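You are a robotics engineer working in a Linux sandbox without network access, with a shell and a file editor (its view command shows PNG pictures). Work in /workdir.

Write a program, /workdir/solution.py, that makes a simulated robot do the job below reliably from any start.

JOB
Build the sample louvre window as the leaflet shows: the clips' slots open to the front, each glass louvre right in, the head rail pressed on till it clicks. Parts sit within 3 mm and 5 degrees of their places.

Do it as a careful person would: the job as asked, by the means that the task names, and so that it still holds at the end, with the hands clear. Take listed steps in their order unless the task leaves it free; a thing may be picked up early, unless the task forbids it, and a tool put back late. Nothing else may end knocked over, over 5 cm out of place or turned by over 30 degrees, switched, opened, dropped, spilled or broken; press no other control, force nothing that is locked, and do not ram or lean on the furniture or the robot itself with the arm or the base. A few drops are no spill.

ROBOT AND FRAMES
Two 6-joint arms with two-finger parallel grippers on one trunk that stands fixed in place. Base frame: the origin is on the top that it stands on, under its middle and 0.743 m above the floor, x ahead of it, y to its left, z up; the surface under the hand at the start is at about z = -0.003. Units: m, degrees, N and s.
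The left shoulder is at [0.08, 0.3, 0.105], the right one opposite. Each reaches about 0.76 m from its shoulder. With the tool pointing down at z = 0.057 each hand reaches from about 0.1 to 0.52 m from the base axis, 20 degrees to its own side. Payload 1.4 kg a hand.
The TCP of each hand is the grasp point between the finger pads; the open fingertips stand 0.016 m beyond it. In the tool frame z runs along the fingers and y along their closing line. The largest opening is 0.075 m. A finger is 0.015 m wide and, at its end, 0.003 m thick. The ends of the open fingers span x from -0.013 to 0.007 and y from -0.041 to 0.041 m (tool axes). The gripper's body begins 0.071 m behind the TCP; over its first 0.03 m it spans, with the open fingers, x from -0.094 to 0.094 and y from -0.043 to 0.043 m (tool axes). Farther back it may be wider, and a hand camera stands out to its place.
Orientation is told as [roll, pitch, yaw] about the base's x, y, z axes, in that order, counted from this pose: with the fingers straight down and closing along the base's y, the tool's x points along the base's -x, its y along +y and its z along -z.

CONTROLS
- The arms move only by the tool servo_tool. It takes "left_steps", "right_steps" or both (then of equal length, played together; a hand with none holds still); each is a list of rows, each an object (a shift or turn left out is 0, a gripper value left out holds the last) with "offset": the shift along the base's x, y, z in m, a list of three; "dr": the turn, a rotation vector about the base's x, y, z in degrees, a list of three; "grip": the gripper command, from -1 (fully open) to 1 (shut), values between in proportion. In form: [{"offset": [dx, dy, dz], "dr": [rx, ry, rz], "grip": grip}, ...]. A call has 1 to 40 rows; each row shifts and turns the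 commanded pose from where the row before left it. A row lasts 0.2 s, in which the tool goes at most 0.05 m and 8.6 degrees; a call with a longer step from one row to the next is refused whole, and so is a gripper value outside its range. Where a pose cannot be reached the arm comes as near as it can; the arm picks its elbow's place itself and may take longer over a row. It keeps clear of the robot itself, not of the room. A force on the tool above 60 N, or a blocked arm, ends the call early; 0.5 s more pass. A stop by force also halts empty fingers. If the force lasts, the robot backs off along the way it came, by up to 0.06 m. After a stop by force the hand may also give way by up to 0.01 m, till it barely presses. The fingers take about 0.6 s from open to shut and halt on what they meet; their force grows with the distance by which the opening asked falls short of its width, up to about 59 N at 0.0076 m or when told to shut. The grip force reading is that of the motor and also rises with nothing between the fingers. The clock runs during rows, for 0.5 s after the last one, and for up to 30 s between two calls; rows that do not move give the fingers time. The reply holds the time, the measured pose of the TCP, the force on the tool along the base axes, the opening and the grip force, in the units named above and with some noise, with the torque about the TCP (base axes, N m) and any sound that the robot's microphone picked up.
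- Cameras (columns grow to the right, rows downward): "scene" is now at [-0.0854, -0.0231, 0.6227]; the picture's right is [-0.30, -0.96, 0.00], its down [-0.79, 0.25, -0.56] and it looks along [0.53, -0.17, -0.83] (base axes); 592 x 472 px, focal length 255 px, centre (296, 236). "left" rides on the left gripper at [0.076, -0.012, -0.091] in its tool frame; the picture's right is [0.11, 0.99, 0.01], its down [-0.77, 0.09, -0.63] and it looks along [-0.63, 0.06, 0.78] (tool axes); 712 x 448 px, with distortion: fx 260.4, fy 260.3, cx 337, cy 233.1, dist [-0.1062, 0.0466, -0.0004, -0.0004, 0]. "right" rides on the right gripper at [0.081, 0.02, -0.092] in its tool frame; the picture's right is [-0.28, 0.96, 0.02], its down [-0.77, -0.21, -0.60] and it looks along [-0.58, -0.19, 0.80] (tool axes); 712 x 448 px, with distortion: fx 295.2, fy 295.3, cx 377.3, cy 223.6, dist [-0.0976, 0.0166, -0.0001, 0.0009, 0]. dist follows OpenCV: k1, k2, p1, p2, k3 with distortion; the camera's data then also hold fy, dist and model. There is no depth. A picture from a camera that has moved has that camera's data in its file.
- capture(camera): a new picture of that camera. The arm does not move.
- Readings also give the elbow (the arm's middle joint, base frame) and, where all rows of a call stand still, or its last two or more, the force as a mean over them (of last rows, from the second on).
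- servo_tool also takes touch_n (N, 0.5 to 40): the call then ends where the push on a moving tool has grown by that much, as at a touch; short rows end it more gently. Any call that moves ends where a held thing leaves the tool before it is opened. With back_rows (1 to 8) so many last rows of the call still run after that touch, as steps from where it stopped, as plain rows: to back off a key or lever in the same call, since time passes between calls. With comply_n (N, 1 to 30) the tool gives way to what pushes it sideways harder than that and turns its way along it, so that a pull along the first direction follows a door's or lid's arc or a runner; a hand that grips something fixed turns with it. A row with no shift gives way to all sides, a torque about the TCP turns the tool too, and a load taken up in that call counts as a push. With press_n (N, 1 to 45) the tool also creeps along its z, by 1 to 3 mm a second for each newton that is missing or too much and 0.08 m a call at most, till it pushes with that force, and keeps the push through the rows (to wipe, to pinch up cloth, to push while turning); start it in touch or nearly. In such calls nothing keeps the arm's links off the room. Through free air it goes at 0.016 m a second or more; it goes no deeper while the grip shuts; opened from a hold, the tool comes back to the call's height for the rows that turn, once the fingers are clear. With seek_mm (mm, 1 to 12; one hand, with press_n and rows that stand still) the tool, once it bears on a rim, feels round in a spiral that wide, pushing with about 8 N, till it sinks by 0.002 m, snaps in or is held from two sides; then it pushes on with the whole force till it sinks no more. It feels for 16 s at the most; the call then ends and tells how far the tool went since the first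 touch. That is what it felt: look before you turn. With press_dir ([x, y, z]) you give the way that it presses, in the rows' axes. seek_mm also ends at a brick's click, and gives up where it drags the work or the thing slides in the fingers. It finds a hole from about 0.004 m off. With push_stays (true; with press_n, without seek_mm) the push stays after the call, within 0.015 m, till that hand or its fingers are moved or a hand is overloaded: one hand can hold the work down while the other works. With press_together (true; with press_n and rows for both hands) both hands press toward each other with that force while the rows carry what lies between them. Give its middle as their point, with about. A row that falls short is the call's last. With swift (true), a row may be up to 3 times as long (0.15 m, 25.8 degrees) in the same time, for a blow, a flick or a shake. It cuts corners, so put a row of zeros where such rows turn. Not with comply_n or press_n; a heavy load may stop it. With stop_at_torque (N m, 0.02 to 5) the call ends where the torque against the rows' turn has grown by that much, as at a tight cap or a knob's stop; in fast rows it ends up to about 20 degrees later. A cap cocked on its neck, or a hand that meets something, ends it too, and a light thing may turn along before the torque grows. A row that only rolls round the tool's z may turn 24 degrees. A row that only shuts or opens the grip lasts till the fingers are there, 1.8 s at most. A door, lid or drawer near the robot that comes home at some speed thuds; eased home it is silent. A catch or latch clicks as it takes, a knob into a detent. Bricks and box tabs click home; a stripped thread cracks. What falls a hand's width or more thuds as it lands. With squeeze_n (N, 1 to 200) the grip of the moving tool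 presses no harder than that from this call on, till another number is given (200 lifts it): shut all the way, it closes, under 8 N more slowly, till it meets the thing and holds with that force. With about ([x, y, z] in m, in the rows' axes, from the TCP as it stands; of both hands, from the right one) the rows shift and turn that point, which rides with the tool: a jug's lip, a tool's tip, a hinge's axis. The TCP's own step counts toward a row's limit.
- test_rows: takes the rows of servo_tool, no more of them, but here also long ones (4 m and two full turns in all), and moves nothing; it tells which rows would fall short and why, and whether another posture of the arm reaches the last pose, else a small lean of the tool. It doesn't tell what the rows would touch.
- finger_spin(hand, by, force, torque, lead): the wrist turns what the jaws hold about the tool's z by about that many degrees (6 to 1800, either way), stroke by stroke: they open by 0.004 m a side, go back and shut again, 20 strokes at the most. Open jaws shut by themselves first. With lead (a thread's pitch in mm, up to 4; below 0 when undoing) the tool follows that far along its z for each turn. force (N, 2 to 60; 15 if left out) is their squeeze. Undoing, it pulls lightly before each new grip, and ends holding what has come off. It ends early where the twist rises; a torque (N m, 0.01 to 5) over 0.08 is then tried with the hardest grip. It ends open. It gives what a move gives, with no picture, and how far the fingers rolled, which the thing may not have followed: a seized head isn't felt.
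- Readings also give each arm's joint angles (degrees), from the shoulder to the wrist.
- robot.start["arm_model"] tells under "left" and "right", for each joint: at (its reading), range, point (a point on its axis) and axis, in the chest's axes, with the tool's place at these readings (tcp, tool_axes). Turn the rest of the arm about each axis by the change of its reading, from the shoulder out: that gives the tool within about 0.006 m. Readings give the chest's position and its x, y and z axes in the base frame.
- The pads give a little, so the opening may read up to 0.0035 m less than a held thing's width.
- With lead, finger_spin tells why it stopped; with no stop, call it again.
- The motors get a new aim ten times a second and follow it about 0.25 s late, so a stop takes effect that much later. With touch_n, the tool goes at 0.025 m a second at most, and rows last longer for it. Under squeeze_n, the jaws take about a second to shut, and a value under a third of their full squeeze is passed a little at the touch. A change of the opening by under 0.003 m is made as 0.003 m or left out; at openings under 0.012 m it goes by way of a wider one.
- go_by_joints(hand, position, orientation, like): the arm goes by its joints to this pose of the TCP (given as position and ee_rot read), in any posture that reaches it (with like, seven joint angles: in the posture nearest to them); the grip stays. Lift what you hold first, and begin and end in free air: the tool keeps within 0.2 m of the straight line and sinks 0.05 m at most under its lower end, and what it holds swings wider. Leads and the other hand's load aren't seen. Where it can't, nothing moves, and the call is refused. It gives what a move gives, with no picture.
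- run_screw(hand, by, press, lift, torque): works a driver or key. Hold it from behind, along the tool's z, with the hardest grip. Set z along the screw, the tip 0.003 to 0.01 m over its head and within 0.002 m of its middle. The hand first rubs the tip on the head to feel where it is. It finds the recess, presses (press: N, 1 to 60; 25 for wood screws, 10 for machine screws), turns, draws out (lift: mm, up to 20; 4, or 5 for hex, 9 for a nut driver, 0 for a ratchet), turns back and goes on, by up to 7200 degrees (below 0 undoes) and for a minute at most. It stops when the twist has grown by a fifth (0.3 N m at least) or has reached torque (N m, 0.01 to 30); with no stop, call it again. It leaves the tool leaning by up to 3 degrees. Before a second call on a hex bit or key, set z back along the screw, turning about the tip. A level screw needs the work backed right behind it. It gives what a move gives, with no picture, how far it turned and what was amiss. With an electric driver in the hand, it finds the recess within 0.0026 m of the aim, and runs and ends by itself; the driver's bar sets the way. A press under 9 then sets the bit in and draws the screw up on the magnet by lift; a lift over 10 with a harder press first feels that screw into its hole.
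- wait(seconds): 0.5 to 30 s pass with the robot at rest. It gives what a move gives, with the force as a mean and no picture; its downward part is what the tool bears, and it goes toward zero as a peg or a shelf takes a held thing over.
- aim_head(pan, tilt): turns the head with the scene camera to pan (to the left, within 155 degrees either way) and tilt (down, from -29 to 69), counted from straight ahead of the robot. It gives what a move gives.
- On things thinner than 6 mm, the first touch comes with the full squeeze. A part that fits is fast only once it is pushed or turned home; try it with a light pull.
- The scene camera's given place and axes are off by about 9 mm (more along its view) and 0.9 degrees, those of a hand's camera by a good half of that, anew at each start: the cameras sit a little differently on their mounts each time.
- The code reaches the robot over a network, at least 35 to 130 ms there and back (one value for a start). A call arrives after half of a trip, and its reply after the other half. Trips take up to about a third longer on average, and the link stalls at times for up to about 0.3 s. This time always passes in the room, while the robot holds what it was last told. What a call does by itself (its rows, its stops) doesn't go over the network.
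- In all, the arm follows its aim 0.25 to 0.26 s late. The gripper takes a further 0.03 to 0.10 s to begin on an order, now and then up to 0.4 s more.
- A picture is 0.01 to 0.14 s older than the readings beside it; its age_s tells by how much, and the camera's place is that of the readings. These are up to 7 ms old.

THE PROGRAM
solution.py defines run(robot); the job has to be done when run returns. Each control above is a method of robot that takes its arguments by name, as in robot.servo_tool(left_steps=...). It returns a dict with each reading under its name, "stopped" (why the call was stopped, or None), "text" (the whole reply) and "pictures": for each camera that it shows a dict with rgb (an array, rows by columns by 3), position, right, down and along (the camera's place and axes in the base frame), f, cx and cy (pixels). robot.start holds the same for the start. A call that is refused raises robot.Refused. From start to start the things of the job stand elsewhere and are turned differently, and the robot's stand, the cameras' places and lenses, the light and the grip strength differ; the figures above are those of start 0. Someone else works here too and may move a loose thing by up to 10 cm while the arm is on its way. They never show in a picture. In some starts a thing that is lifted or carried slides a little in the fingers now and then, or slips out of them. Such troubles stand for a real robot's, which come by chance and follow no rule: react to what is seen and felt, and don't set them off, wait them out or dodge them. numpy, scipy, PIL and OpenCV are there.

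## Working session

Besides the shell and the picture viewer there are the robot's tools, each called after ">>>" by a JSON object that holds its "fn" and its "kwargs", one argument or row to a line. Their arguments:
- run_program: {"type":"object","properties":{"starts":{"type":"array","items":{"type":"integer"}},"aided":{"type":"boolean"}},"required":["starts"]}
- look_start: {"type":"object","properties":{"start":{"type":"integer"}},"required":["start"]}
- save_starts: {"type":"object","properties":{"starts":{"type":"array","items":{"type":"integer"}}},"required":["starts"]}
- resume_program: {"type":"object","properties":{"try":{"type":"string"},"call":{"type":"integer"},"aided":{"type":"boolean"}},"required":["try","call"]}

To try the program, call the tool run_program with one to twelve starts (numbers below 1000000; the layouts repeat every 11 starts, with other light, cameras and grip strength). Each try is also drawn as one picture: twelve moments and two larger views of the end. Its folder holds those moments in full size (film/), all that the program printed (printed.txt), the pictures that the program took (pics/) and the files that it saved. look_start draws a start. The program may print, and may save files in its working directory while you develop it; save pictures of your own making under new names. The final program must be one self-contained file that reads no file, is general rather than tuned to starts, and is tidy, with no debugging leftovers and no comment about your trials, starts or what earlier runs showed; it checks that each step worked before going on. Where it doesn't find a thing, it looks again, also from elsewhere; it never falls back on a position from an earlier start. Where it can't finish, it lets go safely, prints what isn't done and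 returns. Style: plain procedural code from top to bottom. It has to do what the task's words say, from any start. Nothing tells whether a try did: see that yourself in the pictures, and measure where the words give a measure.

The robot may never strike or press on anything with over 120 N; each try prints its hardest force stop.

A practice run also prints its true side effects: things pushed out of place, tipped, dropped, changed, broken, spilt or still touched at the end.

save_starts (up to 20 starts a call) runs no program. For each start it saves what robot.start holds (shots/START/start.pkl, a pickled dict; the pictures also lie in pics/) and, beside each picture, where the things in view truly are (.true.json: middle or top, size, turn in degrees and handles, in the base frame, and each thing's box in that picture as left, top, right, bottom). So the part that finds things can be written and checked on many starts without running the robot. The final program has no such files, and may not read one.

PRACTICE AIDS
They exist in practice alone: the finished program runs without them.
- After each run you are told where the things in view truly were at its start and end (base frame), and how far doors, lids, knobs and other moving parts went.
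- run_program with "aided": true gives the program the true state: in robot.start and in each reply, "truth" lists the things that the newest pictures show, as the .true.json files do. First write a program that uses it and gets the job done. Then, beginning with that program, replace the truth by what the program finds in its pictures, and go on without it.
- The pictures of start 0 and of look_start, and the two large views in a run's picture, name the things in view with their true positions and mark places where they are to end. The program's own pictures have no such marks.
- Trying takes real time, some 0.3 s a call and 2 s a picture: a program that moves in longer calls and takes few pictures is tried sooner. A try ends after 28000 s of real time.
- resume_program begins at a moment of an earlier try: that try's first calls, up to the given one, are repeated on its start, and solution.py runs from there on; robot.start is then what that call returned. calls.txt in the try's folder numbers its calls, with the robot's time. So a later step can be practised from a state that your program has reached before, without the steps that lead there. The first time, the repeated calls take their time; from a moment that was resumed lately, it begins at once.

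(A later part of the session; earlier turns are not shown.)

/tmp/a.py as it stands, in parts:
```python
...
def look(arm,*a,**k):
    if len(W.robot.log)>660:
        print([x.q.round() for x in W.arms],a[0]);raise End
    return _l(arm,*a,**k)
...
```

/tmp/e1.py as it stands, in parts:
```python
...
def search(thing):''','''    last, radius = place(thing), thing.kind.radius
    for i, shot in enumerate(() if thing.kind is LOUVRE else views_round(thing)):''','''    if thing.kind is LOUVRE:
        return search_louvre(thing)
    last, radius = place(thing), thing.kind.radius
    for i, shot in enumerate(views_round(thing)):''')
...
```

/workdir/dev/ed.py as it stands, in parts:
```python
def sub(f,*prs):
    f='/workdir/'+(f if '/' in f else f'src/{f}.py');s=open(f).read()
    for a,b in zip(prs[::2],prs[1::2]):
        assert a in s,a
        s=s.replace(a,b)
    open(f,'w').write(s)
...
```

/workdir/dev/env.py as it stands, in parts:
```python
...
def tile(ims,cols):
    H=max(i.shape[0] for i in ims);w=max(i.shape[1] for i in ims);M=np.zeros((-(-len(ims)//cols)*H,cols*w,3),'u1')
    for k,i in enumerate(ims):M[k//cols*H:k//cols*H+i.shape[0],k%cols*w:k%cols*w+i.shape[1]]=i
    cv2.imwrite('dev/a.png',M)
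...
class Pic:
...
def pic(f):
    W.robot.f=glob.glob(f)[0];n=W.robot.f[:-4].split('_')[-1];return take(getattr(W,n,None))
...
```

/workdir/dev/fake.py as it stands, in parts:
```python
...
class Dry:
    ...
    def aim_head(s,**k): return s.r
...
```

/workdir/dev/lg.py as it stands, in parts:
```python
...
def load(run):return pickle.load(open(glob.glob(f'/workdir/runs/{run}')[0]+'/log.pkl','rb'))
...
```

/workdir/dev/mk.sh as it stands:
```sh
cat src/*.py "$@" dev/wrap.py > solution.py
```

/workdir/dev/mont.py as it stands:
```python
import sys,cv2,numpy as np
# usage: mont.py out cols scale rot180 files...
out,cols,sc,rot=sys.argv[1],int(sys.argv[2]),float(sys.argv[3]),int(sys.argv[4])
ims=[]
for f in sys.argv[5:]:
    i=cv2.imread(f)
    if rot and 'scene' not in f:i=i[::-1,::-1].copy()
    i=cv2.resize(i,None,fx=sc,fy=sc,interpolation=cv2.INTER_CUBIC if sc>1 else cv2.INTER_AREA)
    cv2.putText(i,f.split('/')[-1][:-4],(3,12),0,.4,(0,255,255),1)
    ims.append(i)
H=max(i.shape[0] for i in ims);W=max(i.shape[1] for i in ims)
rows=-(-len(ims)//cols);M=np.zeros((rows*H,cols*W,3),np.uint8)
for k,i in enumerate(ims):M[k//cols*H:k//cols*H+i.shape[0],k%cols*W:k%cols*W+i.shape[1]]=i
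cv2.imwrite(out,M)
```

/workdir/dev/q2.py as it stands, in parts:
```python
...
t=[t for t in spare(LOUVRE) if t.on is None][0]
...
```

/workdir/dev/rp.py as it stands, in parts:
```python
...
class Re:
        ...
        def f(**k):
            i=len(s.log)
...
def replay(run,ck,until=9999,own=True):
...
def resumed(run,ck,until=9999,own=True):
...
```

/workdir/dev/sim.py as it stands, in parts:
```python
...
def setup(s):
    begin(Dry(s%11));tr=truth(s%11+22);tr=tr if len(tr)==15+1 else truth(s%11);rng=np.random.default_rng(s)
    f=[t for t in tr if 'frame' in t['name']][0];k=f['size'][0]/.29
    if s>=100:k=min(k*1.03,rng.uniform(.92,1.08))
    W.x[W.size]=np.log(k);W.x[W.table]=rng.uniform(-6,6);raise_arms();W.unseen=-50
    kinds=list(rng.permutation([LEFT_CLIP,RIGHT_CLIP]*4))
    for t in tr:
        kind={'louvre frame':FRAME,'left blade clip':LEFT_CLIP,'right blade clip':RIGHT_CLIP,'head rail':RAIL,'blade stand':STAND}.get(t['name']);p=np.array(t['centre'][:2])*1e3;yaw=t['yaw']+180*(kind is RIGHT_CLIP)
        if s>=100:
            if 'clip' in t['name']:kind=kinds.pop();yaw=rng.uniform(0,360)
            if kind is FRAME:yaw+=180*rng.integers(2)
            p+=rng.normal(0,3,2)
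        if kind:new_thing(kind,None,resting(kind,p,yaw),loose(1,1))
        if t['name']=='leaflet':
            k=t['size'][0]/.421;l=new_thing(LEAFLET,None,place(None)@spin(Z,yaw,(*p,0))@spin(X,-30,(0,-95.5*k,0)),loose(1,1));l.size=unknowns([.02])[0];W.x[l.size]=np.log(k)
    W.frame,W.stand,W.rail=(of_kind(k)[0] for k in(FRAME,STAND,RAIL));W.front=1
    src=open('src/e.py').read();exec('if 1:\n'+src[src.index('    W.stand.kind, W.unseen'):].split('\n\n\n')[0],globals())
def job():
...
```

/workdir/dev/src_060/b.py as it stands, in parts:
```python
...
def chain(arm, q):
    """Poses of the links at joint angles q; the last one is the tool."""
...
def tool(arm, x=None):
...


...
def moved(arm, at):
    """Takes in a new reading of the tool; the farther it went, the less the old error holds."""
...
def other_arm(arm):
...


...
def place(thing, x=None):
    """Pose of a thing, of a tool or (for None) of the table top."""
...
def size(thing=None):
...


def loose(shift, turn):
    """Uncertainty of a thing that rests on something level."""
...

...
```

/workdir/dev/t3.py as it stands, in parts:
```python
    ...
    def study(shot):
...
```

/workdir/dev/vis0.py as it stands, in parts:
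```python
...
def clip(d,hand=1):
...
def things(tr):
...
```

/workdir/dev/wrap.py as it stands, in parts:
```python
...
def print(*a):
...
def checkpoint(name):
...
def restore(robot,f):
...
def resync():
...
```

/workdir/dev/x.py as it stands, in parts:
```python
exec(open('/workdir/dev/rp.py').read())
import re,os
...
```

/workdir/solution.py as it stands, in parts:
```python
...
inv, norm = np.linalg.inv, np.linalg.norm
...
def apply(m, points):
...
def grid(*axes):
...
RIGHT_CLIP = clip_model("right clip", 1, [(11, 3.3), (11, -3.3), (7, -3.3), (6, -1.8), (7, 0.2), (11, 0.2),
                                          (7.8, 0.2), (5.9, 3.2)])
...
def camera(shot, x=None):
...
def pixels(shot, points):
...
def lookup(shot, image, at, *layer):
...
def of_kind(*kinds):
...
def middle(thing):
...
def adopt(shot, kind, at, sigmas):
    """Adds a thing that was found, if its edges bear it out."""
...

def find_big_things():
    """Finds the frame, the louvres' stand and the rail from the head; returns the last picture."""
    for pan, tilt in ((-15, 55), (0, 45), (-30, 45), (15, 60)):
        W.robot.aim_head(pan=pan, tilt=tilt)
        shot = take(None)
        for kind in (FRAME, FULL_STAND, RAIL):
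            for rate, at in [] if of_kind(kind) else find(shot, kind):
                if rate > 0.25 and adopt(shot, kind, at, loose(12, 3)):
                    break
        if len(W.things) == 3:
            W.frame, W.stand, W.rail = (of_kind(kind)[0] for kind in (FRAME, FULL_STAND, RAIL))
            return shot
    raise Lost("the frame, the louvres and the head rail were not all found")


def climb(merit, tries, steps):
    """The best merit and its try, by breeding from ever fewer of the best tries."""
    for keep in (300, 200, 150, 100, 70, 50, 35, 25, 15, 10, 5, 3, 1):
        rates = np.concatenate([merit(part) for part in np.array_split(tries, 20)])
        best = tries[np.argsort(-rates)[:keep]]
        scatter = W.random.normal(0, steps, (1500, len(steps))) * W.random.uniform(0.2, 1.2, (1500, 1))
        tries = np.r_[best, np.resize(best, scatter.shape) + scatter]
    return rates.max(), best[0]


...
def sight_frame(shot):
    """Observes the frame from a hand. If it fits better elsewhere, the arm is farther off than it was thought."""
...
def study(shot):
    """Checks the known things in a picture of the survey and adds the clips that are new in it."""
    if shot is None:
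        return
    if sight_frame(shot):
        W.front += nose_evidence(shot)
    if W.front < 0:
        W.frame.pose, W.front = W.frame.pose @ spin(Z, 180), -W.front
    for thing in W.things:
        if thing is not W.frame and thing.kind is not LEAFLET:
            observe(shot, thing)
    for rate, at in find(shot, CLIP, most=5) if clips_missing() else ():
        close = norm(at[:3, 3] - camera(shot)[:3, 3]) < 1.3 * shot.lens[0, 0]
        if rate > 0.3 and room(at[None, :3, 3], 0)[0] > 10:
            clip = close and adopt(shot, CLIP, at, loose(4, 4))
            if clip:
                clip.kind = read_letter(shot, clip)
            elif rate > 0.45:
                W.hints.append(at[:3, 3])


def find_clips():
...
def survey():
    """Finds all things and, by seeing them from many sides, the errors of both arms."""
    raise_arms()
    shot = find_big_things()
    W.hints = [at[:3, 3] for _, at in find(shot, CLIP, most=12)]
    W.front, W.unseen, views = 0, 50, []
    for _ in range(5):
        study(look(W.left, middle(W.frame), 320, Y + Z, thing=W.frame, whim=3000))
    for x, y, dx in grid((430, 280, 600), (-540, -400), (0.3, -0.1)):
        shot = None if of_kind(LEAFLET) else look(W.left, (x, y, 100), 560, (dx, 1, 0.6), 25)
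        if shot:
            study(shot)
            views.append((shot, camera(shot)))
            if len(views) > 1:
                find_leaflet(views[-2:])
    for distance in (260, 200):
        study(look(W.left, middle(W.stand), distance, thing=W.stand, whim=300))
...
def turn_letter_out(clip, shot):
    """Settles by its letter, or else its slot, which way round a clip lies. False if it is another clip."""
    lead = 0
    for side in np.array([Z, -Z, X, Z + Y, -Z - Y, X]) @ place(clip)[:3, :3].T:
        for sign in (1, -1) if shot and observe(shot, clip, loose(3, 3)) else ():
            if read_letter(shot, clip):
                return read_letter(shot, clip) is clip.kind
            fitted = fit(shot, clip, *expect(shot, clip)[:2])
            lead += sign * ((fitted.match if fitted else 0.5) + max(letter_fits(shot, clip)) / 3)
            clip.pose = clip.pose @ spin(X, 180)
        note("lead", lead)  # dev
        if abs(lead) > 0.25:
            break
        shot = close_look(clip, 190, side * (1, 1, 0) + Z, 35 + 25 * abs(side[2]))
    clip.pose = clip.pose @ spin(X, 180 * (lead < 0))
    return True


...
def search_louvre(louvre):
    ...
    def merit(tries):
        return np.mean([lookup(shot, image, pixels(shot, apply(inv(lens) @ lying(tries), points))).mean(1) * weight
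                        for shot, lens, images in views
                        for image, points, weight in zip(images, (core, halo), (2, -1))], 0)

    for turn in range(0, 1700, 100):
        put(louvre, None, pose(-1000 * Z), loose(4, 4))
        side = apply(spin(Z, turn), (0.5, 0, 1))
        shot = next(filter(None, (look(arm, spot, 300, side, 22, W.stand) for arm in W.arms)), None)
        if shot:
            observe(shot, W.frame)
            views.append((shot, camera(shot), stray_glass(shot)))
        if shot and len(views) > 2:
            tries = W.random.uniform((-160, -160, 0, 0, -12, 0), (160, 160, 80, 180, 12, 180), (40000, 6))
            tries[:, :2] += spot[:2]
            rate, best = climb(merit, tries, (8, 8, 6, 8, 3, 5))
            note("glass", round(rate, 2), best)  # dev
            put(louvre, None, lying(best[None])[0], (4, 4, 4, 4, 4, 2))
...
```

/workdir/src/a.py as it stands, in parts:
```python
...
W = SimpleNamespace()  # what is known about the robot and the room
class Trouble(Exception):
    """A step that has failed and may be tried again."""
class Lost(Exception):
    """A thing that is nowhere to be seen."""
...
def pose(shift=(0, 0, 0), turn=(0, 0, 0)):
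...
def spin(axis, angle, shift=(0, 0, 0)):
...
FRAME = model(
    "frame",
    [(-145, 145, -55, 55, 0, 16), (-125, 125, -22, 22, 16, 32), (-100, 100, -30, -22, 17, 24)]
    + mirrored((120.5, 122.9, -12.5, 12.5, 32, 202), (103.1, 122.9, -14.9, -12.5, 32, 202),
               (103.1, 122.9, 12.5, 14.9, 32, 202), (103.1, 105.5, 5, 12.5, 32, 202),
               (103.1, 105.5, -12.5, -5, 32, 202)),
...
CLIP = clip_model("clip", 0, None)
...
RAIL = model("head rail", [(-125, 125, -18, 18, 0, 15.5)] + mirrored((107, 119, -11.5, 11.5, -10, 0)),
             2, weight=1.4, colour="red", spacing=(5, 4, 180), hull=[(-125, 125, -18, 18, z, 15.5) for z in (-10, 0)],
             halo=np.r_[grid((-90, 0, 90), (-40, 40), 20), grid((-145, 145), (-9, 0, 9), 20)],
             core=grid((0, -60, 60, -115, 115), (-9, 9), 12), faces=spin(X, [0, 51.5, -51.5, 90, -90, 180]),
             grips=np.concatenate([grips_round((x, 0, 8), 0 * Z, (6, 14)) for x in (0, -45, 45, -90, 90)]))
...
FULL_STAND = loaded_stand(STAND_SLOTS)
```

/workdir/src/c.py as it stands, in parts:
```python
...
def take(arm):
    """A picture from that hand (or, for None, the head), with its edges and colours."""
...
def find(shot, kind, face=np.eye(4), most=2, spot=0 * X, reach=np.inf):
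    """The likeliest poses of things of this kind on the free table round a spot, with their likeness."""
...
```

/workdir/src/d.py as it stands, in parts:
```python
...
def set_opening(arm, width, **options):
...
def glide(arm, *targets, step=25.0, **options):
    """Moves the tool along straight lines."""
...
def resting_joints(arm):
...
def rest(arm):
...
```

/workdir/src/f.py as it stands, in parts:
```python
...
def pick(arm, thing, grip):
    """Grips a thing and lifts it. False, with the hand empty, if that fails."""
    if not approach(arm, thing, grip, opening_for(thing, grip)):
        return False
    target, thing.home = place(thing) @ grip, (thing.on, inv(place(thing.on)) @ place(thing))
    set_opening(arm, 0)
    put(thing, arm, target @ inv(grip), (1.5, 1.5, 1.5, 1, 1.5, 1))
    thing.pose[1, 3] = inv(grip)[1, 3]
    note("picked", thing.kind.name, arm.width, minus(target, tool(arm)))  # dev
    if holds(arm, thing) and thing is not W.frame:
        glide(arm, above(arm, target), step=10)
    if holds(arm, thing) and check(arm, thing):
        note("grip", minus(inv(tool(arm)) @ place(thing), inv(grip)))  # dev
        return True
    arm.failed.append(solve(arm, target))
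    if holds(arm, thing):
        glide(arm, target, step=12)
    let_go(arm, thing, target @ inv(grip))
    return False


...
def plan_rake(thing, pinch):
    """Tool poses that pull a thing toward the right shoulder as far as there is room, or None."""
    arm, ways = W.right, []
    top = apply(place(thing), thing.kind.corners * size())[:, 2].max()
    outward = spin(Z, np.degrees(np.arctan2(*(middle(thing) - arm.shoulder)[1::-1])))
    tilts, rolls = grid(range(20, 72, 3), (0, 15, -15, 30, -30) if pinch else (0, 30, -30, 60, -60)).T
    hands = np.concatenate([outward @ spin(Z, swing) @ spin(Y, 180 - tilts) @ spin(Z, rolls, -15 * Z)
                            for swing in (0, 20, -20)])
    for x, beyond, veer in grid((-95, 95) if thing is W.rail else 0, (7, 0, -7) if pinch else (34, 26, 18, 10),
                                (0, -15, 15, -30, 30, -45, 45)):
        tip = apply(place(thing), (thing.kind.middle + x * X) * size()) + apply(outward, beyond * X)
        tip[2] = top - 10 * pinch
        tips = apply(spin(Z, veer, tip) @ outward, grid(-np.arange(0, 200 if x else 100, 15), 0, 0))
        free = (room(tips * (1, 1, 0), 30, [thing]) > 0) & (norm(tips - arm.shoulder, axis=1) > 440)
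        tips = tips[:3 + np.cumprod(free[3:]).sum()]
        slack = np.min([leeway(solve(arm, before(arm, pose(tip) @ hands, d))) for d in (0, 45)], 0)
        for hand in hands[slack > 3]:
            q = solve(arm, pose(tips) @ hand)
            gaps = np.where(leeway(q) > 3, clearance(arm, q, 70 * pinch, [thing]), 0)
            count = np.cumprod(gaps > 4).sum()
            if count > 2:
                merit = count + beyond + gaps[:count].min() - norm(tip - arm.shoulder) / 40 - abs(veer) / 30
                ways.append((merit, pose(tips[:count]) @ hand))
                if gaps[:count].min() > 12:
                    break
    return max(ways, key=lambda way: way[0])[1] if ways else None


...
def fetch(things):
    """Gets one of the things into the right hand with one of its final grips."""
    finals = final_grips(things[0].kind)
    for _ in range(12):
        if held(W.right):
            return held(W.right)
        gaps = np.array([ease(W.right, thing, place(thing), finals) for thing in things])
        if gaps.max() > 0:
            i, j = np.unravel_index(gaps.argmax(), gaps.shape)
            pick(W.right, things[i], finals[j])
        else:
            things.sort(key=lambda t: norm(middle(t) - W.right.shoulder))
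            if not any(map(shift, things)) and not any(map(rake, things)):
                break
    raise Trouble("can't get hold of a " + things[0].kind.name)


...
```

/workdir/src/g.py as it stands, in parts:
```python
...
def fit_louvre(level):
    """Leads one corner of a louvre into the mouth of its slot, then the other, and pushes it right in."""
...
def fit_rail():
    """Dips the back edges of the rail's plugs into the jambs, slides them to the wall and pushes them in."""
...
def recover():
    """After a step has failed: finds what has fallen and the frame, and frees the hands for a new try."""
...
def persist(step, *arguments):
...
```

View /workdir/dev/a.png

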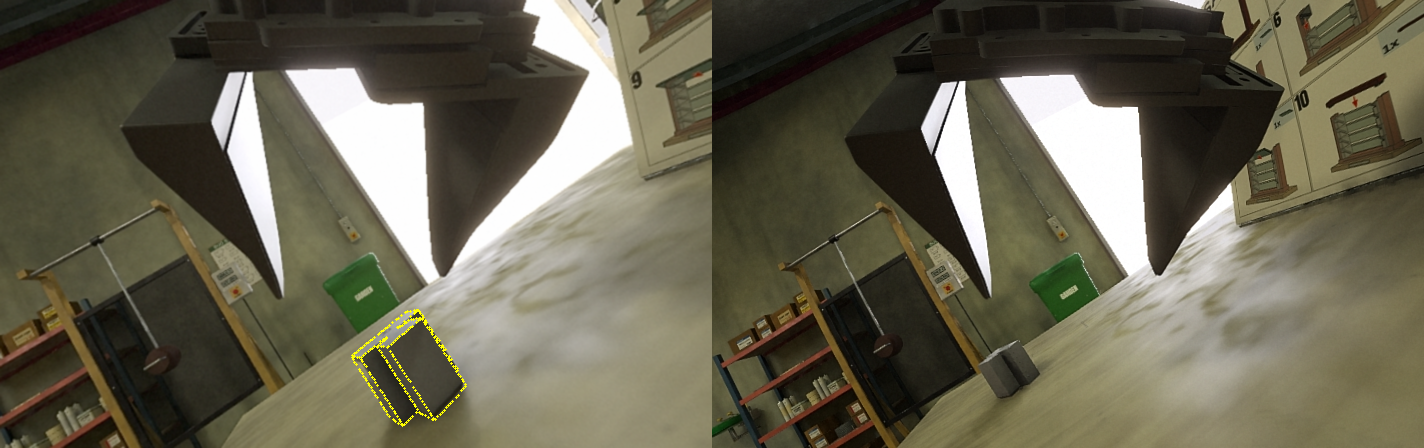

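```bash
cd /workdir && cat dev/ed.py && cp -r src dev/src_064 && cat > /tmp/e.py <<'E'
exec(open('/workdir/dev/ed.py').read())
s=open('src/e.py').read()
a=s.index('def find_big_things');b=s.index('def climb')
s=s[:a]+'''def frame_likeness(shot, scale):
    W.x[W.size] = np.log(scale)
    return max([rate for rate, _ in find(shot, FRAME)], default=0)


def find_big_things():
    """Finds the frame, the louvres' stand and the rail from the head, anew if the left hand doesn't agree."""
    blank = W.x.copy(), W.cov.copy()
    for pan, tilt in ((-15, 55), (0, 45), (-30, 45), (15, 60)) * 2:
        W.robot.aim_head(pan=pan, tilt=tilt)
        shot = take(None)
        if not W.things:
            W.x[W.size] = np.log(max((0.93, 1, 1.07), key=lambda scale: frame_likeness(shot, scale)))
        for kind in (FRAME, FULL_STAND, RAIL):
            for rate, at in [] if of_kind(kind) else find(shot, kind):
                if rate > 0.25 and adopt(shot, kind, at, loose(12, 3)):
                    break
        if len(W.things) == 3:
            W.frame, W.stand, W.rail = (of_kind(kind)[0] for kind in (FRAME, FULL_STAND, RAIL))
            W.front, W.unseen, W.hints = 0, 50, [at[:3, 3] for _, at in find(shot, CLIP, most=12)]
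            if sum(study(look(W.left, middle(W.frame), 320, Y + Z, thing=W.frame, whim=3000)) for _ in range(5)) > 2:
                return
            rest(W.left)
            W.x, W.cov, W.things = blank[0].copy(), blank[1].copy(), []
    raise Lost("the frame, the louvres and the head rail were not all found")


'''+s[b:]
open('src/e.py','w').write(s)
sub('e','''    """Checks the known things in a picture of the survey and adds the clips that are new in it."""
    if shot is None:
        return
    if sight_frame(shot):
''','''    """Checks the known things in a picture of the survey and adds new clips. True if the frame was seen."""
    if shot is None:
        return False
    seen = bool(sight_frame(shot))
    if seen:
''','''                W.hints.append(at[:3, 3])
''','''                W.hints.append(at[:3, 3])
    return seen
''','''    shot = find_big_things()
    W.hints = [at[:3, 3] for _, at in find(shot, CLIP, most=12)]
    W.front, W.unseen, views = 0, 50, []
    for _ in range(5):
        study(look(W.left, middle(W.frame), 320, Y + Z, thing=W.frame, whim=3000))
''','''    find_big_things()
    views = []
''','''False if it is another clip."""
    lead = 0
''','''False if it is not that clip."""
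    lead, looks = 0, 0
''','''            clip.pose = clip.pose @ spin(X, 180)
        note''','''            clip.pose, looks = clip.pose @ spin(X, 180), looks + (sign > 0)
        note''','''180 * (lead < 0))
    return True''','''180 * (lead < 0))
    return abs(lead) > 0.25 or looks > 1''',
'''        shot = next(filter(None, (look(arm, spot, 300, side, 22, W.stand) for arm in W.arms)), None)
''','''        shots = ((cone < 30 or rest(other_arm(arm))) and look(arm, spot, 300, side, cone, W.stand)
                 for cone in (22, 40) for arm in W.arms)
        shot = next(filter(None, shots), None)
''')
sub('f','''(0, 15, -15, 30, -30) if pinch''','''(0, 12, -12) if pinch''',
'''            set_opening(arm, 0)
            glide(arm, *(pose(Z * (0 if pinch else -14)) @ way), step=8)
            set_opening(arm, 75 * pinch)
''','''            set_opening(arm, 0, squeeze_n=7)  # a hard pinch on its corners would shoot it away
            glide(arm, *(pose(Z * (0 if pinch else -14)) @ way), step=8)
            set_opening(arm, 75 * pinch, squeeze_n=200)
''','''    raise Trouble("can't get hold of a " + things[0].kind.name)''','''    W.fallen.append(things[0])
    raise Trouble("can't get hold of a " + things[0].kind.name)''')
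E
python /tmp/e.py; sed -n '/CHECKPOINT G3/,/shift/p' runs/064_start87/out.txt | grep "rake\|found\|shift" | cut -c1-160; cat dev/t5.py
```

```text
def sub(f,*prs):
    f='/workdir/'+(f if '/' in f else f'src/{f}.py');s=open(f).read()
    for a,b in zip(prs[::2],prs[1::2]):
        assert a in s,a
        s=s.replace(a,b)
    open(f,'w').write(s)
def fn(f,*codes):
    "replace top-level functions by name (or append)"
    import re
    f=f'/workdir/src/{f}.py';s=open(f).read()
    for c in codes:
        c=c.strip('\n')+'\n';ns=[n for n in re.findall(r'^def (\w+)',c,re.M) if re.search(rf'^def {n}\(',s,re.M)]
        pat=lambda n:rf'^def {n}\(.*\n(?:(?:[ ].*)?\n)*?(?=\n*(?:^\S|\Z))'
        for n in ns[1:]:s=re.sub('\n\n'+pat(n),'',s,count=1,flags=re.M)
        s=re.sub(pat(ns[0]),lambda m:c,s,count=1,flags=re.M) if ns else s+'\n\n'+c
    open(f,'w').write(s)
  @591 rake head rail False [ 748.86 -145.92    9.67] 14 [-96.12 -21.18  20.86] [ 3.65 78.82 31.38  0.04 98.64 61.09]
  @604 found [ 750.04 -153.53   10.11] [-102.91 -147.67   -0.02]
  @604 rake head rail False [ 750.04 -153.53   10.11] 14 [-95.6   21.16 -15.2 ] [ 3.29 76.94 34.98 -1.77 98.75 61.31]
  @610 found [ 745.48 -147.21   10.08] [ -0.    -0.01 110.44]
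  @610 rake head rail False [ 745.48 -147.21   10.08] 14 [-95.58 -21.39  21.52] [ 3.58 77.34 31.88  4.27 98.23 61.65]
  @621 found [ 739.46 -147.15   10.05] [ -0.     0.01 107.26]
  @621 rake head rail False [ 739.46 -147.15   10.05] 14 [-94.5  -21.53  22.24] [ 3.37 73.72 36.62  6.27 97.81 62.1 ]
  @634 found [ 732.02 -149.03    9.99] [ -0.     0.01 103.54]
  @634 rake head rail False [ 732.02 -149.03    9.99] 14 [-97.75 -20.4   22.25] [-2.11 73.93 36.09  6.67 74.82 51.05]
  @646 found [ 726.09 -148.29   10.03] [  0.    -0.01 101.62]
  @646 rake head rail False [ 726.09 -148.29   10.03] 14 [-96.99 -20.75  22.96] [-2.29 72.15 37.07 10.6  74.9  50.43]
  @657 found [ 719.36 -149.03   10.05] [ 0.   -0.01 98.24]
  @657 rake head rail False [ 719.36 -149.03   10.05] 14 [-95.67 -21.49  24.31] [-2.   73.56 29.31 23.04 75.66 49.22]
  @668 found [ 653.07 -143.97   10.06] [ 0.01 -0.03 65.83]
  @668 shift head rail 92 right [ 653.07 -143.97   10.06] [120.   0.] 100.0


def run(robot):
    restore(robot,'/workdir/runs/061_start73/ck_R3.pkl')
    resync()
    persist(fit_louvre,3)
    checkpoint('G3')
    W.site=pose(-15*X)@W.site
    persist(fit_rail)
    persist(press_rail_home)
```

```bash
cd /workdir && for f in runs/05[5-9]*/out.txt runs/06*/out.txt; do grep "rake head" -A14 $f | grep "rake\|found" | sed "s|^|${f:5:11}|;s/  */ /g" | cut -c1-140; done | grep -v start87; cat > /tmp/a.py <<'E'
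exec(open('/workdir/dev/rp.py').read())
replay('064_start87','G3',620)
_s=servo
c=W.rail
def note(*a):pass
def servo(arm,rows,**o):
    r=_s(arm,rows,**o);print(len(W.robot.log)-1,arm.name,len(rows),'tip',apply(inv(place(c))@tool(arm),16*Z).round(1),(inv(place(c))@tool(arm))[:3,2].round(2),arm.force,arm.q.round());return r
try: fit_rail()
except End: pass
print(RAIL.boxes*size())
E
python /tmp/a.py | sed 's/np.float64//g;s/array//g'| cut -c1-200
```

```text
059_start61 @495 rake head rail False [ 660.05 -286.68 8.8 ] 14 [ 79.4 -23.45 28.18] [ 5.44 56.48 46.49 48.91 92.23 63.06]
059_start61 @508 found [ 582.73 -381.57 9.15] [ 0. 0.02 174.46]
059_start63 @517 rake head rail False [ 713.64 -193.65 10.01] 14 [-97.63 -19.26 21.71] [-2.76 70.99 38.99 6.86 80.33 54.55]
059_start63 @529 found [ 641.43 -281.76 10.01] [ 0.01 -0.01 83.1 ]
059_start63 @529 rake head rail False [ 641.43 -281.76 10.01] 14 [-85.79 -26.42 27.82] [ -3.85 56.62 45.5 47.62 88.21 -64.61]
059_start65 @587 rake head rail False [ 746.22 -159.67 9.28] 14 [-96.26 -21.21 20.97] [ 3.73 79.36 30.77 0.36 99.31 61.42]
059_start65 @600 found [ 635.96 -188.3 9.54] [ 0.01 -0.03 67.7 ]
061_start74 @511 rake head rail False [ 710.3 -208.57 10.23] 14 [ 81.27 -21.32 24.93] [13.89 54.93 58.36 18.09 94.17 64.37]
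061_start74 @524 found [ 590.79 -365.86 10.18] [ 0. 0. 125.69]
062_start74 @4 rake head rail False [ 555.62 -218.35 11.16] 9 [-89.73 -18.16 42.3 ] [ 2.85 54.75 43.02 60.8 88.06 -36.19]
064_start81 @673 rake head rail False [ 660.95 -303.44 14.32] 14 [-104.34 -24.49 28.33] [ -7.08 64.62 33.37 42.87 88.02 -66.82]
064_start81 @686 found [ 567.42 -218.35 14.09] [ 0.01 -0.01 55.33]
064_start83 @489 rake head rail False [ 662.99 -289.23 8.79] 14 [ 79.78 -23.44 28.39] [ 5.31 56.96 45.76 49.18 92.26 63.24]
064_start83 @501 found [ 585.12 -383.37 8.89] [ 0. 0.01 172.92]
064_start85 @518 rake head rail False [ 715.83 -196.97 9.97] 14 [-97.74 -19.2 21.83] [-2.89 70.92 38.89 6.87 80.5 54.79]
064_start85 @533 found [ 578.93 -251.45 10.14] [-0. 0.01 99.15]
592 right 1 tip [114.1 401.3 312.1] [ 0.52 -0.65 -0.55] [1.  0.6 1.6] [-15.  -8.  87.  80.  34.  53.]
593 right 28 tip [-70.7 -14.5  59. ] [-0.46 -0.83 -0.3 ] [-2.3 -0.4 -0.2] [  6.  63.  55.  -9. 100.  63.]
595 right 7 tip [-90.9 -39.1  19.8] [-0.46 -0.83 -0.31] [-7.6 -1.4  0.9] [ 5. 79. 32. -1. 99. 62.]
596 right 5 tip [-97.5 -36.6  17.6] [-0.47 -0.82 -0.32] [-4.  -0.5  0.7] [ 4. 79. 32. -1. 99. 62.]
597 right 3 tip [-101.   -36.1   17. ] [-0.47 -0.82 -0.32] [-4.7  0.   0.4] [ 4. 80. 30.  1. 99. 61.]
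598 right 1 tip [-100.9  -36.    17.2] [-0.47 -0.82 -0.32] [-3.  -0.4  0.3] [ 4. 79. 30.  1. 99. 61.]
599 right 29 tip [-69.7 157.8   1.7] [-0.47 -0.82 -0.32] [-1.3 -0.9  1.9] [  0.  39. 118. -47.  95.  60.]
600 right 1 tip [-70.6 158.    1.6] [-0.47 -0.82 -0.32] [ 1.7 -0.1 -0.2] [  0.  39. 118. -47.  95.  60.]
601 right 6 tip [-75.9  69.4  47.9] [-0.47 -0.82 -0.32] [ 1.5  0.7 -0.5] [  1.  27. 125. -41.  96.  60.]
603 right 24 tip [133.9  80.1 116.5] [-0.49 -0.66 -0.58] [-1.7 -1.4  0.1] [ 29.  39.  71.  27. 123. 113.]
605 right 1 tip [ 136.8  -80.5 -108.5] [-0.49  0.65  0.58] [-2.7 -1.8 -0.9] [ 29.  39.  71.  27. 123. 113.]
606 right 17 tip [-83.4  11.2 -46.2] [-0.44  0.84  0.32] [-4.7 -0.3  0.3] [ 4. 63. 56. -9. 99. 62.]
609 right 14 tip [ 10.4 152.4  99.2] [-0.01 -0.61 -0.79] [-0.9  0.1 -0.2] [  9.  39.  59.  46.  81. -13.]
611 right 1 tip [  8.3 150.2  99. ] [-0.01 -0.61 -0.79] [-1.  -0.7 -0.8] [  9.  39.  59.  46.  81. -13.]
612 right 14 tip [-84.9 -10.2  52.9] [-0.43 -0.83 -0.37] [-3.4 -0.6  1. ] [ 4. 62. 54. -3. 99. 62.]
614 right 6 tip [-102.3  -33.9   15.7] [-0.44 -0.82 -0.37] [-5.2  0.2  0.9] [ 3. 77. 33.  4. 99. 62.]
615 right 1 tip [-102.3  -34.    15.8] [-0.44 -0.82 -0.37] [-6.   0.1  0.7] [ 3. 77. 33.  4. 99. 62.]
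616 right 29 tip [-78.4 157.1   0.2] [-0.43 -0.82 -0.37] [ 2.5 -0.3 -0.9] [ -1.  37. 117. -41.  95.  60.]
617 right 1 tip [-78.4 157.1   0.2] [-0.43 -0.82 -0.37] [ 2.   0.6 -1. ] [ -1.  37. 117. -41.  95.  60.]
618 right 6 tip [-81.8  67.4  49.9] [-0.43 -0.82 -0.37] [ 1.4  0.1 -0.6] [  0.  25. 123. -34.  95.  60.]
620 right 14 tip [ 16.2 120.9 145.7] [ 0.11 -0.79 -0.6 ] [-1.4 -0.9 -0.8] [  3.  26.  92.  13.  70. 113.]
[[-128.2   128.2   -18.46   18.46    0.     15.9 ]
 [ 109.74  122.04  -11.79   11.79  -10.26    0.  ]
 [-122.04 -109.74  -11.79   11.79  -10.26    0.  ]]
```

```bash
cd /workdir && cat > /tmp/a.py <<'E'
exec(open('/workdir/dev/rp.py').read())
S=[.962,.931,.924,1.079,1.062,.931,.976,1.076,.948,.924,1.028]
def note(*a):pass
out=[]
for r in sorted(glob.glob('runs/0[3-6]*_*')):
    fs=sorted(glob.glob(r+'/pics/*_scene.png'))
    if len(fs)<2 or 'aim_head' not in ''.join(open(r+'/calls.txt').readlines()[:8]):continue
    s=int(r.split('start')[1])
    replay('064_start80',None,own=False)
    for a in W.arms:moved(a,chain(a,resting_joints(a))[-1])
    W.robot=Pic();shot=pic(fs[1]);M=[]
    def trace(shot,t,f,su):M.append(round(100*f.match))
    t0=time.time();sc=max((0.93, 1, 1.07), key=lambda scale: frame_likeness(shot, scale));W.x[W.size]=np.log(sc)
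    for kind in (FRAME, FULL_STAND, RAIL):
        for rate, at in find(shot, kind):
            if rate > 0.25 and adopt(shot, kind, at, loose(12, 3)):break
    out.append(f'{s}:{S[s%11]}>{sc}>{size():.2f}{M}'.replace(' ',''))
print(' '.join(out),time.time()-t0)
E
timeout 570 python /tmp/a.py; cat > dev/t5.py <<'E'


def run(robot):
    restore(robot,'/workdir/runs/064_start86/ck_L3.pkl')
    resync()
    persist(fit_clip,RIGHT_CLIP,3)
E
sh dev/mk.sh dev/t5.py
```

```text
44:0.962>1>0.94[69,91,85] 46:0.924>0.93>0.92[79,95,81] 54:1.028>1>1.02[80,73,89] 58:1.079>1.07>1.08[83,86,81] 46:0.924>0.93>0.92[85,94,83] 49:0.931>0.93>0.90[69,93,84] 54:1.028>1>1.02[81,75,89] 58:1.079>1.07>1.08[82,87,80] 49:0.931>0.93>0.93[47,77] 49:0.931>0.93>0.90[54,37,40,81] 46:0.924>0.93>0.92[85,95,82] 50:0.976>1>0.96[73,87,85] 51:1.076>1.07>1.07[72,91,75] 52:0.948>0.93>0.96[74,90,84] 50:0.976>1>0.96[73,85,85] 55:0.962>0.93>0.96[80,68,90] 56:0.931>0.93>0.93[68,79,89] 57:0.924>0.93>0.92[78,84,80] 59:1.062>1.07>1.08[77,59,86] 60:0.931>0.93>0.95[77,93,78] 59:1.062>1.07>1.07[59,31,33,83] 59:1.062>1.07>1.07[55,37,38,84] 55:0.962>1>0.97[55,50,58] 55:0.962>0.93>0.80[37,39,51,68] 55:0.962>1>0.96[59,39,39,58] 58:1.079>1.07>1.09[69,63,82] 58:1.079>1.07>1.07[64,52,84] 61:0.976>0.93>0.95[85,83,87] 62:1.076>1.07>1.08[79,77,86] 63:0.948>0.93>0.95[76,78,81] 64:0.924>0.93>0.94[77,68,62] 65:1.028>1>1.02[82,77,91] 66:0.962>1>0.97[71,70,82] 67:0.931>0.93>0.91[69,92,83] 68:0.924>0.93>0.93[82,93,72] 69:1.079>1.07>1.06[76,88,81] 70:1.062>1.07>1.07[73,93,86] 71:0.931>0.93>0.92[65,62,81] 72:0.976>1>0.99[74,88,88] 73:1.076>1.07>1.08[75,89,80] 74:0.948>0.93>0.95[76,93,88] 75:0.924>0.93>0.92[79,56,72] 76:1.028>1.07>1.04[83,78,92] 78:0.931>0.93>0.93[75,71,90] 73:1.076>1.07>1.08[78,88,76] 74:0.948>0.93>0.95[76,94,89] 79:0.924>0.93>0.93[79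,95,89] 80:1.079>1.07>1.08[80,89,85] 81:1.062>1.07>1.09[74,81,85] 82:0.931>0.93>0.89[67,42,75] 83:0.976>1>0.97[74,82,89] 84:1.076>1.07>1.06[81,79,85] 85:0.948>0.93>0.94[77,91,88] 86:0.924>0.93>0.93[79,89,69] 87:1.028>1>0.99[76,70,92] 88:0.962>0.93>0.93[73,91,85] 89:0.931>0.93>0.94[77,83,89] 90:0.924>0.93>0.91[81,93,82] 1.50290846824646
```

>>> {"fn": "resume_program", "kwargs": {
  "try": "064_start86",
  "call": 457
}}

```text
start 86: the simulator could not run this start; take another
```

>>> {"fn": "resume_program", "kwargs": {
  "try": "064_start86",
  "call": 457
}}

```text
start 86: the program ran to its end; ended at 1038 s after 41 calls; force stops 0; side effects: none; picture: runs/066_start86/film.png
truly, at the start (base frame, m): louvre frame middle [0.399, -0.141, 0.087], turned 71.0 degrees; left blade clip middle [0.586, -0.157, 0.012], turned 168.0 degrees; right blade clip middle [0.209, -0.006, 0.012], turned 146.0 degrees; glass louvre middle [0.274, 0.23, 0.034], turned 144.0 degrees; left blade clip middle [0.149, 0.048, 0.012], turned 148.0 degrees; right blade clip middle [0.772, -0.285, 0.012], turned 159.0 degrees; glass louvre middle [0.253, 0.201, 0.034], turned 144.0 degrees; left blade clip middle [0.224, -0.122, 0.012], turned 132.0 degrees; right blade clip middle [0.672, -0.31, 0.012], turned 130.0 degrees; glass louvre middle [0.232, 0.173, 0.034], turned 144.0 degrees; left blade clip middle [0.325, -0.032, 0.012], turned 135.0 degrees; right blade clip middle [0.556, -0.361, 0.012], turned 145.0 degrees; glass louvre middle [0.212, 0.144, 0.034], turned 144.0 degrees; head rail middle [0.711, -0.089, 0.006], turned 158.0 degrees; leaflet middle [0.453, -0.487, 0.123], turned 143.0 degrees; blade stand middle [0.243, 0.187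, 0.006], turned 144.0 degrees
truly, at the end (base frame, m): louvre frame middle [0.362, -0.11, 0.087], turned -153.0 degrees; left blade clip middle [0.446, -0.067, 0.152], turned -154.0 degrees; right blade clip middle [0.277, -0.154, 0.079], turned -154.0 degrees; glass louvre middle [0.274, 0.23, 0.034], turned 144.0 degrees; left blade clip middle [0.447, -0.067, 0.115], turned -153.0 degrees; right blade clip middle [0.277, -0.153, 0.152], turned -153.0 degrees; glass louvre middle [0.356, -0.098, 0.121], turned -153.0 degrees; left blade clip middle [0.447, -0.067, 0.079], turned -153.0 degrees; right blade clip middle [0.277, -0.154, 0.115], turned -154.0 degrees; glass louvre middle [0.356, -0.098, 0.047], turned -153.0 degrees; left blade clip middle [0.447, -0.067, 0.042], turned -153.0 degrees; right blade clip middle [0.277, -0.154, 0.042], turned -153.0 degrees; glass louvre middle [0.356, -0.098, 0.084], turned -153.0 degrees; head rail middle [0.711, -0.089, 0.006], turned 158.0 degrees; blade stand middle [0.243, 0.187, 0.006], turned 144.0 degrees; leaflet middle [0.453, -0.487, 0.123], turned 143.0 degrees
```

```bash
cd /workdir && grep "rake\|found\|Trying" runs/066_start86/out.txt | cut -c1-160; python - <<'E'
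import sys;sys.path.insert(0,'dev');import lg
L=lg.load('066_start86')
print([(i,round(r['right_width']*1e3,1)) for i,(n,k,r) in enumerate(L[:14]) if 'right_width' in r])
E
cat > dev/t5.py <<'E'


def run(robot):
    restore(robot,'/workdir/runs/064_start89/ck_R3.pkl')
    resync()
    persist(fit_louvre,3)
E
sh dev/mk.sh dev/t5.py; grep -n "def resync" -A12 dev/wrap.py
```

```text
  @0 rake right clip True [ 778.2  -276.25   15.03] 7 [-17.92  -7.52  16.82] [-1.04 68.89 34.74 20.31 85.8  15.37]
  @15 found [ 694.89 -279.68   15.01] [ -0.01  -0.   -16.95]
[(0, 56.0), (1, 70.0), (2, 70.0), (4, 70.0), (5, 70.0), (6, 23.6), (7, 23.6), (8, 75.0), (9, 75.0), (12, 75.0)]
47:def resync():
48-    for a in W.arms:
49-        a.command=read_tool(W.robot.start,a.name);moved(a,a.command)
```

```bash
cd /workdir && grep -n "def checkpoint" -A8 dev/wrap.py && cat >> dev/rp.py <<'E'
def dump(name):
    "save the present state as /workdir/ck_<name>.pkl"
    import re
    w=open('/workdir/dev/wrap.py').read();g=globals();old=g['checkpoint']
    exec(re.search(r'^def checkpoint.*\n(?: .*\n)*',w,re.M)[0],g);g['checkpoint'](name);g['checkpoint']=old
E
cat > /tmp/a.py <<'E'
exec(open('/workdir/dev/rp.py').read())
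replay('064_start89','R3',661)
def note(*a):pass
try: fit_louvre(3)
except Trouble: dump('x');print(len(W.robot.log)-1)
E
python /tmp/a.py; ls *.pkl; cat > dev/t5.py <<'E'


def run(robot):
    restore(robot,'/workdir/ck_x.pkl')
    resync()
    recover()
    persist(fit_louvre,3)
E
sh dev/mk.sh dev/t5.py
```

```text
38:def checkpoint(name):
39-    note('CHECKPOINT',name)
40-    with open(f'ck_{name}.pkl','wb') as f:_P(f).dump(vars(W))
41-def restore(robot,f):
42-    u=type('U',(_pk.Unpickler,),{'persistent_load':lambda s,n:robot if n=='robot' else _KINDS[n]})(open(f,'rb'));vars(W).update(u.load())
43-    vars(W).setdefault('site',None);vars(W).setdefault('fallen',[])
44-    for a in W.arms:
45-        vars(a).setdefault('trim',np.zeros(6));a.bound=None;vars(a).setdefault('failed',[])
46-        if not hasattr(a,'index'):a.index=np.arange(a.offset[0],a.base[-1]+1);a.sigmas=np.r_[.8,.8,1,1.5,2,3,[.05]*6,[.07]*6,WANDER,4,4,4,.4,.4,.4,4,4,2,.6,.6,.1]
654
ck_x.pkl
log.pkl
```

>>> {"fn": "resume_program", "kwargs": {
  "try": "064_start89",
  "call": 654
}}

```text
start 89: the program ran to its end; ended at 1522 s after 58 calls; force stops 0; side effects: none; picture: runs/067_start89/film.png
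truly, at the start (base frame, m): louvre frame middle [0.349, -0.213, 0.093], turned 141.0 degrees; left blade clip middle [0.62, -0.27, 0.017], turned 45.0 degrees; right blade clip middle [0.699, -0.33, 0.017], turned -64.0 degrees; glass louvre middle [0.239, 0.205, 0.039], turned 141.0 degrees; left blade clip middle [0.352, 0.044, 0.017], turned -70.0 degrees; right blade clip middle [0.211, 0.011, 0.017], turned 125.0 degrees; glass louvre middle [0.217, 0.177, 0.039], turned 141.0 degrees; left blade clip middle [0.541, -0.288, 0.017], turned -176.0 degrees; right blade clip middle [0.205, -0.112, 0.017], turned 156.0 degrees; glass louvre middle [0.195, 0.15, 0.039], turned 141.0 degrees; left blade clip middle [0.105, -0.019, 0.017], turned 157.0 degrees; right blade clip middle [0.627, -0.396, 0.017], turned 139.0 degrees; glass louvre middle [0.173, 0.122, 0.039], turned 141.0 degrees; head rail middle [0.737, -0.149, 0.01], turned -73.0 degrees; blade stand middle [0.206, 0.163, 0.011], turned 141.0 degrees; leaflet middle [0.493, -0.552, 0.142], turned 141.0 degrees
truly, at the end (base frame, m): louvre frame middle [0.383, -0.154, 0.093], turned -155.0 degrees; left blade clip middle [0.469, -0.113, 0.158], turned -155.0 degrees; right blade clip middle [0.296, -0.194, 0.158], turned -154.0 degrees; glass louvre middle [0.378, -0.141, 0.089], turned -155.0 degrees; left blade clip middle [0.47, -0.113, 0.121], turned -155.0 degrees; right blade clip middle [0.296, -0.194, 0.121], turned -155.0 degrees; glass louvre middle [0.378, -0.141, 0.052], turned -155.0 degrees; right blade clip middle [0.296, -0.194, 0.084], turned -155.0 degrees; glass louvre middle [0.378, -0.141, 0.126], turned -155.0 degrees; glass louvre middle [0.175, 0.121, 0.039], turned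 141.0 degrees; head rail middle [0.737, -0.149, 0.01], turned -73.0 degrees; blade stand middle [0.206, 0.163, 0.011], turned 141.0 degrees; leaflet middle [0.493, -0.552, 0.142], turned 141.0 degrees
```

```bash
cd /workdir && grep -v frame80 runs/067_start89/out.txt | cut -c1-110 | head -40; python dev/mont.py dev/a.png 3 0.75 1 $(ls runs/067_start89/pics/*.png | sed -n '8,13p'); ls runs/067_start89/pics/*.png | sed -n '8,13p' | xargs -n1 basename | tr '\n' ' '
```

```text
  @2 search frame [ 381.39 -150.24   95.08]
  @3 cands []
  @4 cands []
  @7 cands [0.91]
  @9 cands []
  @11 cands [0.78]
  @13 cands [0.8]
  @13 found [ 380.54 -149.9    95.12] [   0.01    0.   -154.82]
  @13 search louvre [171.05 125.65  34.12]
  @23 glass 0.48 [-17.19 151.38 127.39  16.66 -15.26  38.99]
  @25 glass 0.44 [-59.6  174.87 101.57 -14.42 -11.6   42.09]
  @28 glass 0.48 [-37.89 224.16 100.87 156.88  -2.81  53.13]
  @31 glass 0.52 [-42.5  238.63  90.25 154.97 -20.64  33.59]
   #31 l louvre171 m0.45 n160 s1
   #33 r louvre171 m0.10 n236 s7
  @35 glass 0.53 [-156.69  222.94    6.82  114.3     1.91   58.53]
   #35 r louvre171 m0.18 n125 s3
  @38 glass 0.54 [-137.23  260.98    0.4   109.77   -1.18   55.09]
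   #38 r louvre171 m0.16 n119 s1
  @44 glass 0.56 [-147.79  231.2    12.31  131.35    1.45   56.23]
   #44 r louvre171 m0.23 n166 s3
  @46 glass 0.57 [-145.43  231.65   14.39  135.62    0.84   56.17]
   #46 r louvre171 m0.33 n168 s2
  @49 glass 0.57 [-149.48  244.35   -6.37   97.67    0.95   56.55]
   #49 l louvre171 m0.30 n167 s1
  @53 glass 0.58 [-150.08  243.08   -3.18  104.14    1.27   57.05]
   #53 r louvre171 m0.23 n152 s1
  @56 glass 0.58 [-147.99  246.39   -4.49  100.24    1.2    56.59]
   #56 l louvre171 m0.34 n154 s1
Traceback (most recent call last):
  File "solution.py", line 2164, in run
    try:_run(L)
        ~~~~^^^
  File "solution.py", line 2136, in run
    recover()
    ~~~~~~~^^
  File "solution.py", line 2081, in recover
    search(W.fallen.pop())
    ~~~~~~^^^^^^^^^^^^^^^^
  File "solution.py", line 1262, in search
729_right.png 731_right.png 733_right.png 736_left.png 739_left.png 742_right.png 
```

View /workdir/dev/a.png

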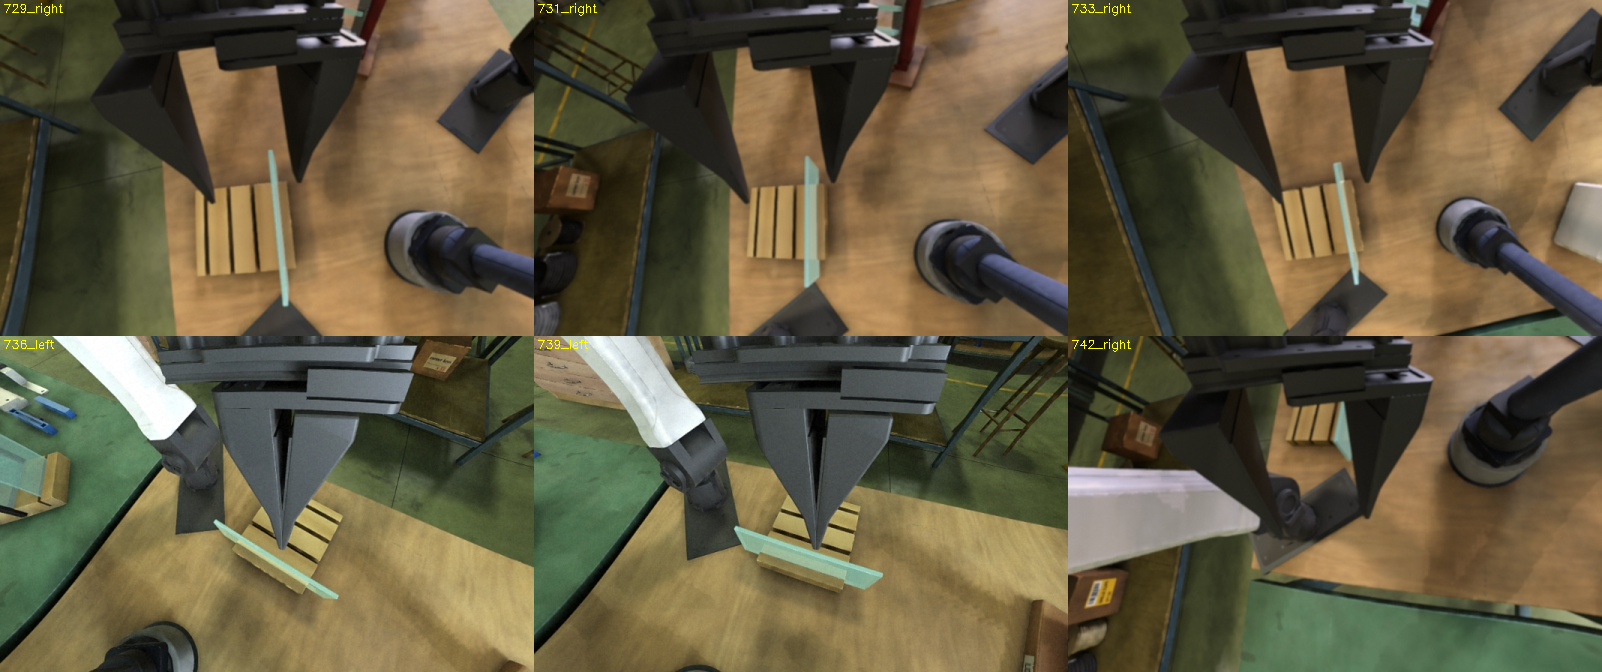

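```bash
cd /workdir && grep -l " glass " runs/*/out.txt | tr '\n' ' '; for f in $(grep -l " glass " runs/*/out.txt); do grep -o "restore(robot,'[^']*'" $(dirname $f)/solution.py | tail -1; done; cat > /tmp/a.py <<'E'
exec(open('/workdir/dev/rp.py').read())
resumed('067_start89','../ck_x.pkl',29)
def note(*a):pass
L=W.fallen[0];_g=stray_glass;ims=[]
def stray_glass(shot):
    r=_g(shot);at=place(L.home[0])@L.home[1];core = grid(range(-92, 93, 23), 0, (-29, 0, 29)) * size()
    u=pixels(shot,apply(inv(camera(shot))@at,core));t=2*np.log(lookup(shot,shot.tone,u));t=np.median(t,0)
    print(shot.arm.name,(t-t[0]).round(2),lookup(shot,r[0],u).mean().round(2))
    ims.append(cv2.resize(np.uint8(r[0]*255)[::-1,::-1,None].repeat(3,2),None,fx=.4,fy=.4));return r
try: recover()
except End: pass
tile(ims,5)
E
python /tmp/a.py
```

```text
runs/042_start50/out.txt runs/045_start60/out.txt runs/057_start58/out.txt runs/058_start58/out.txt runs/067_start89/out.txt restore(robot,'/workdir/runs/041_start50/ck_R1.pkl'
restore(robot,'/workdir/runs/041_start60/ck_R3.pkl'
restore(robot,'/workdir/runs/037_start58/ck_R1.pkl'
restore(robot,'/workdir/runs/037_start58/ck_R1.pkl'
restore(robot,'/workdir/ck_x.pkl'Traceback (most recent call last):
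  File "/tmp/a.py", line 10, in <module>
    try: recover()
         ~~~~~~~^^
  File "<string>", line 2079, in recover
  File "<string>", line 1266, in search
  File "<string>", line 1159, in close_look
  File "<string>", line 1158, in <genexpr>
  File "<string>", line 903, in look
  File "<string>", line 868, in travel
  File "<string>", line 803, in follow
  File "<string>", line 768, in send
  File "<string>", line 768, in <genexpr>
  File "<string>", line 745, in servo
  File "<string>", line 11, in f
AssertionError: (5, 'servo_tool', 'servo_tool')
```

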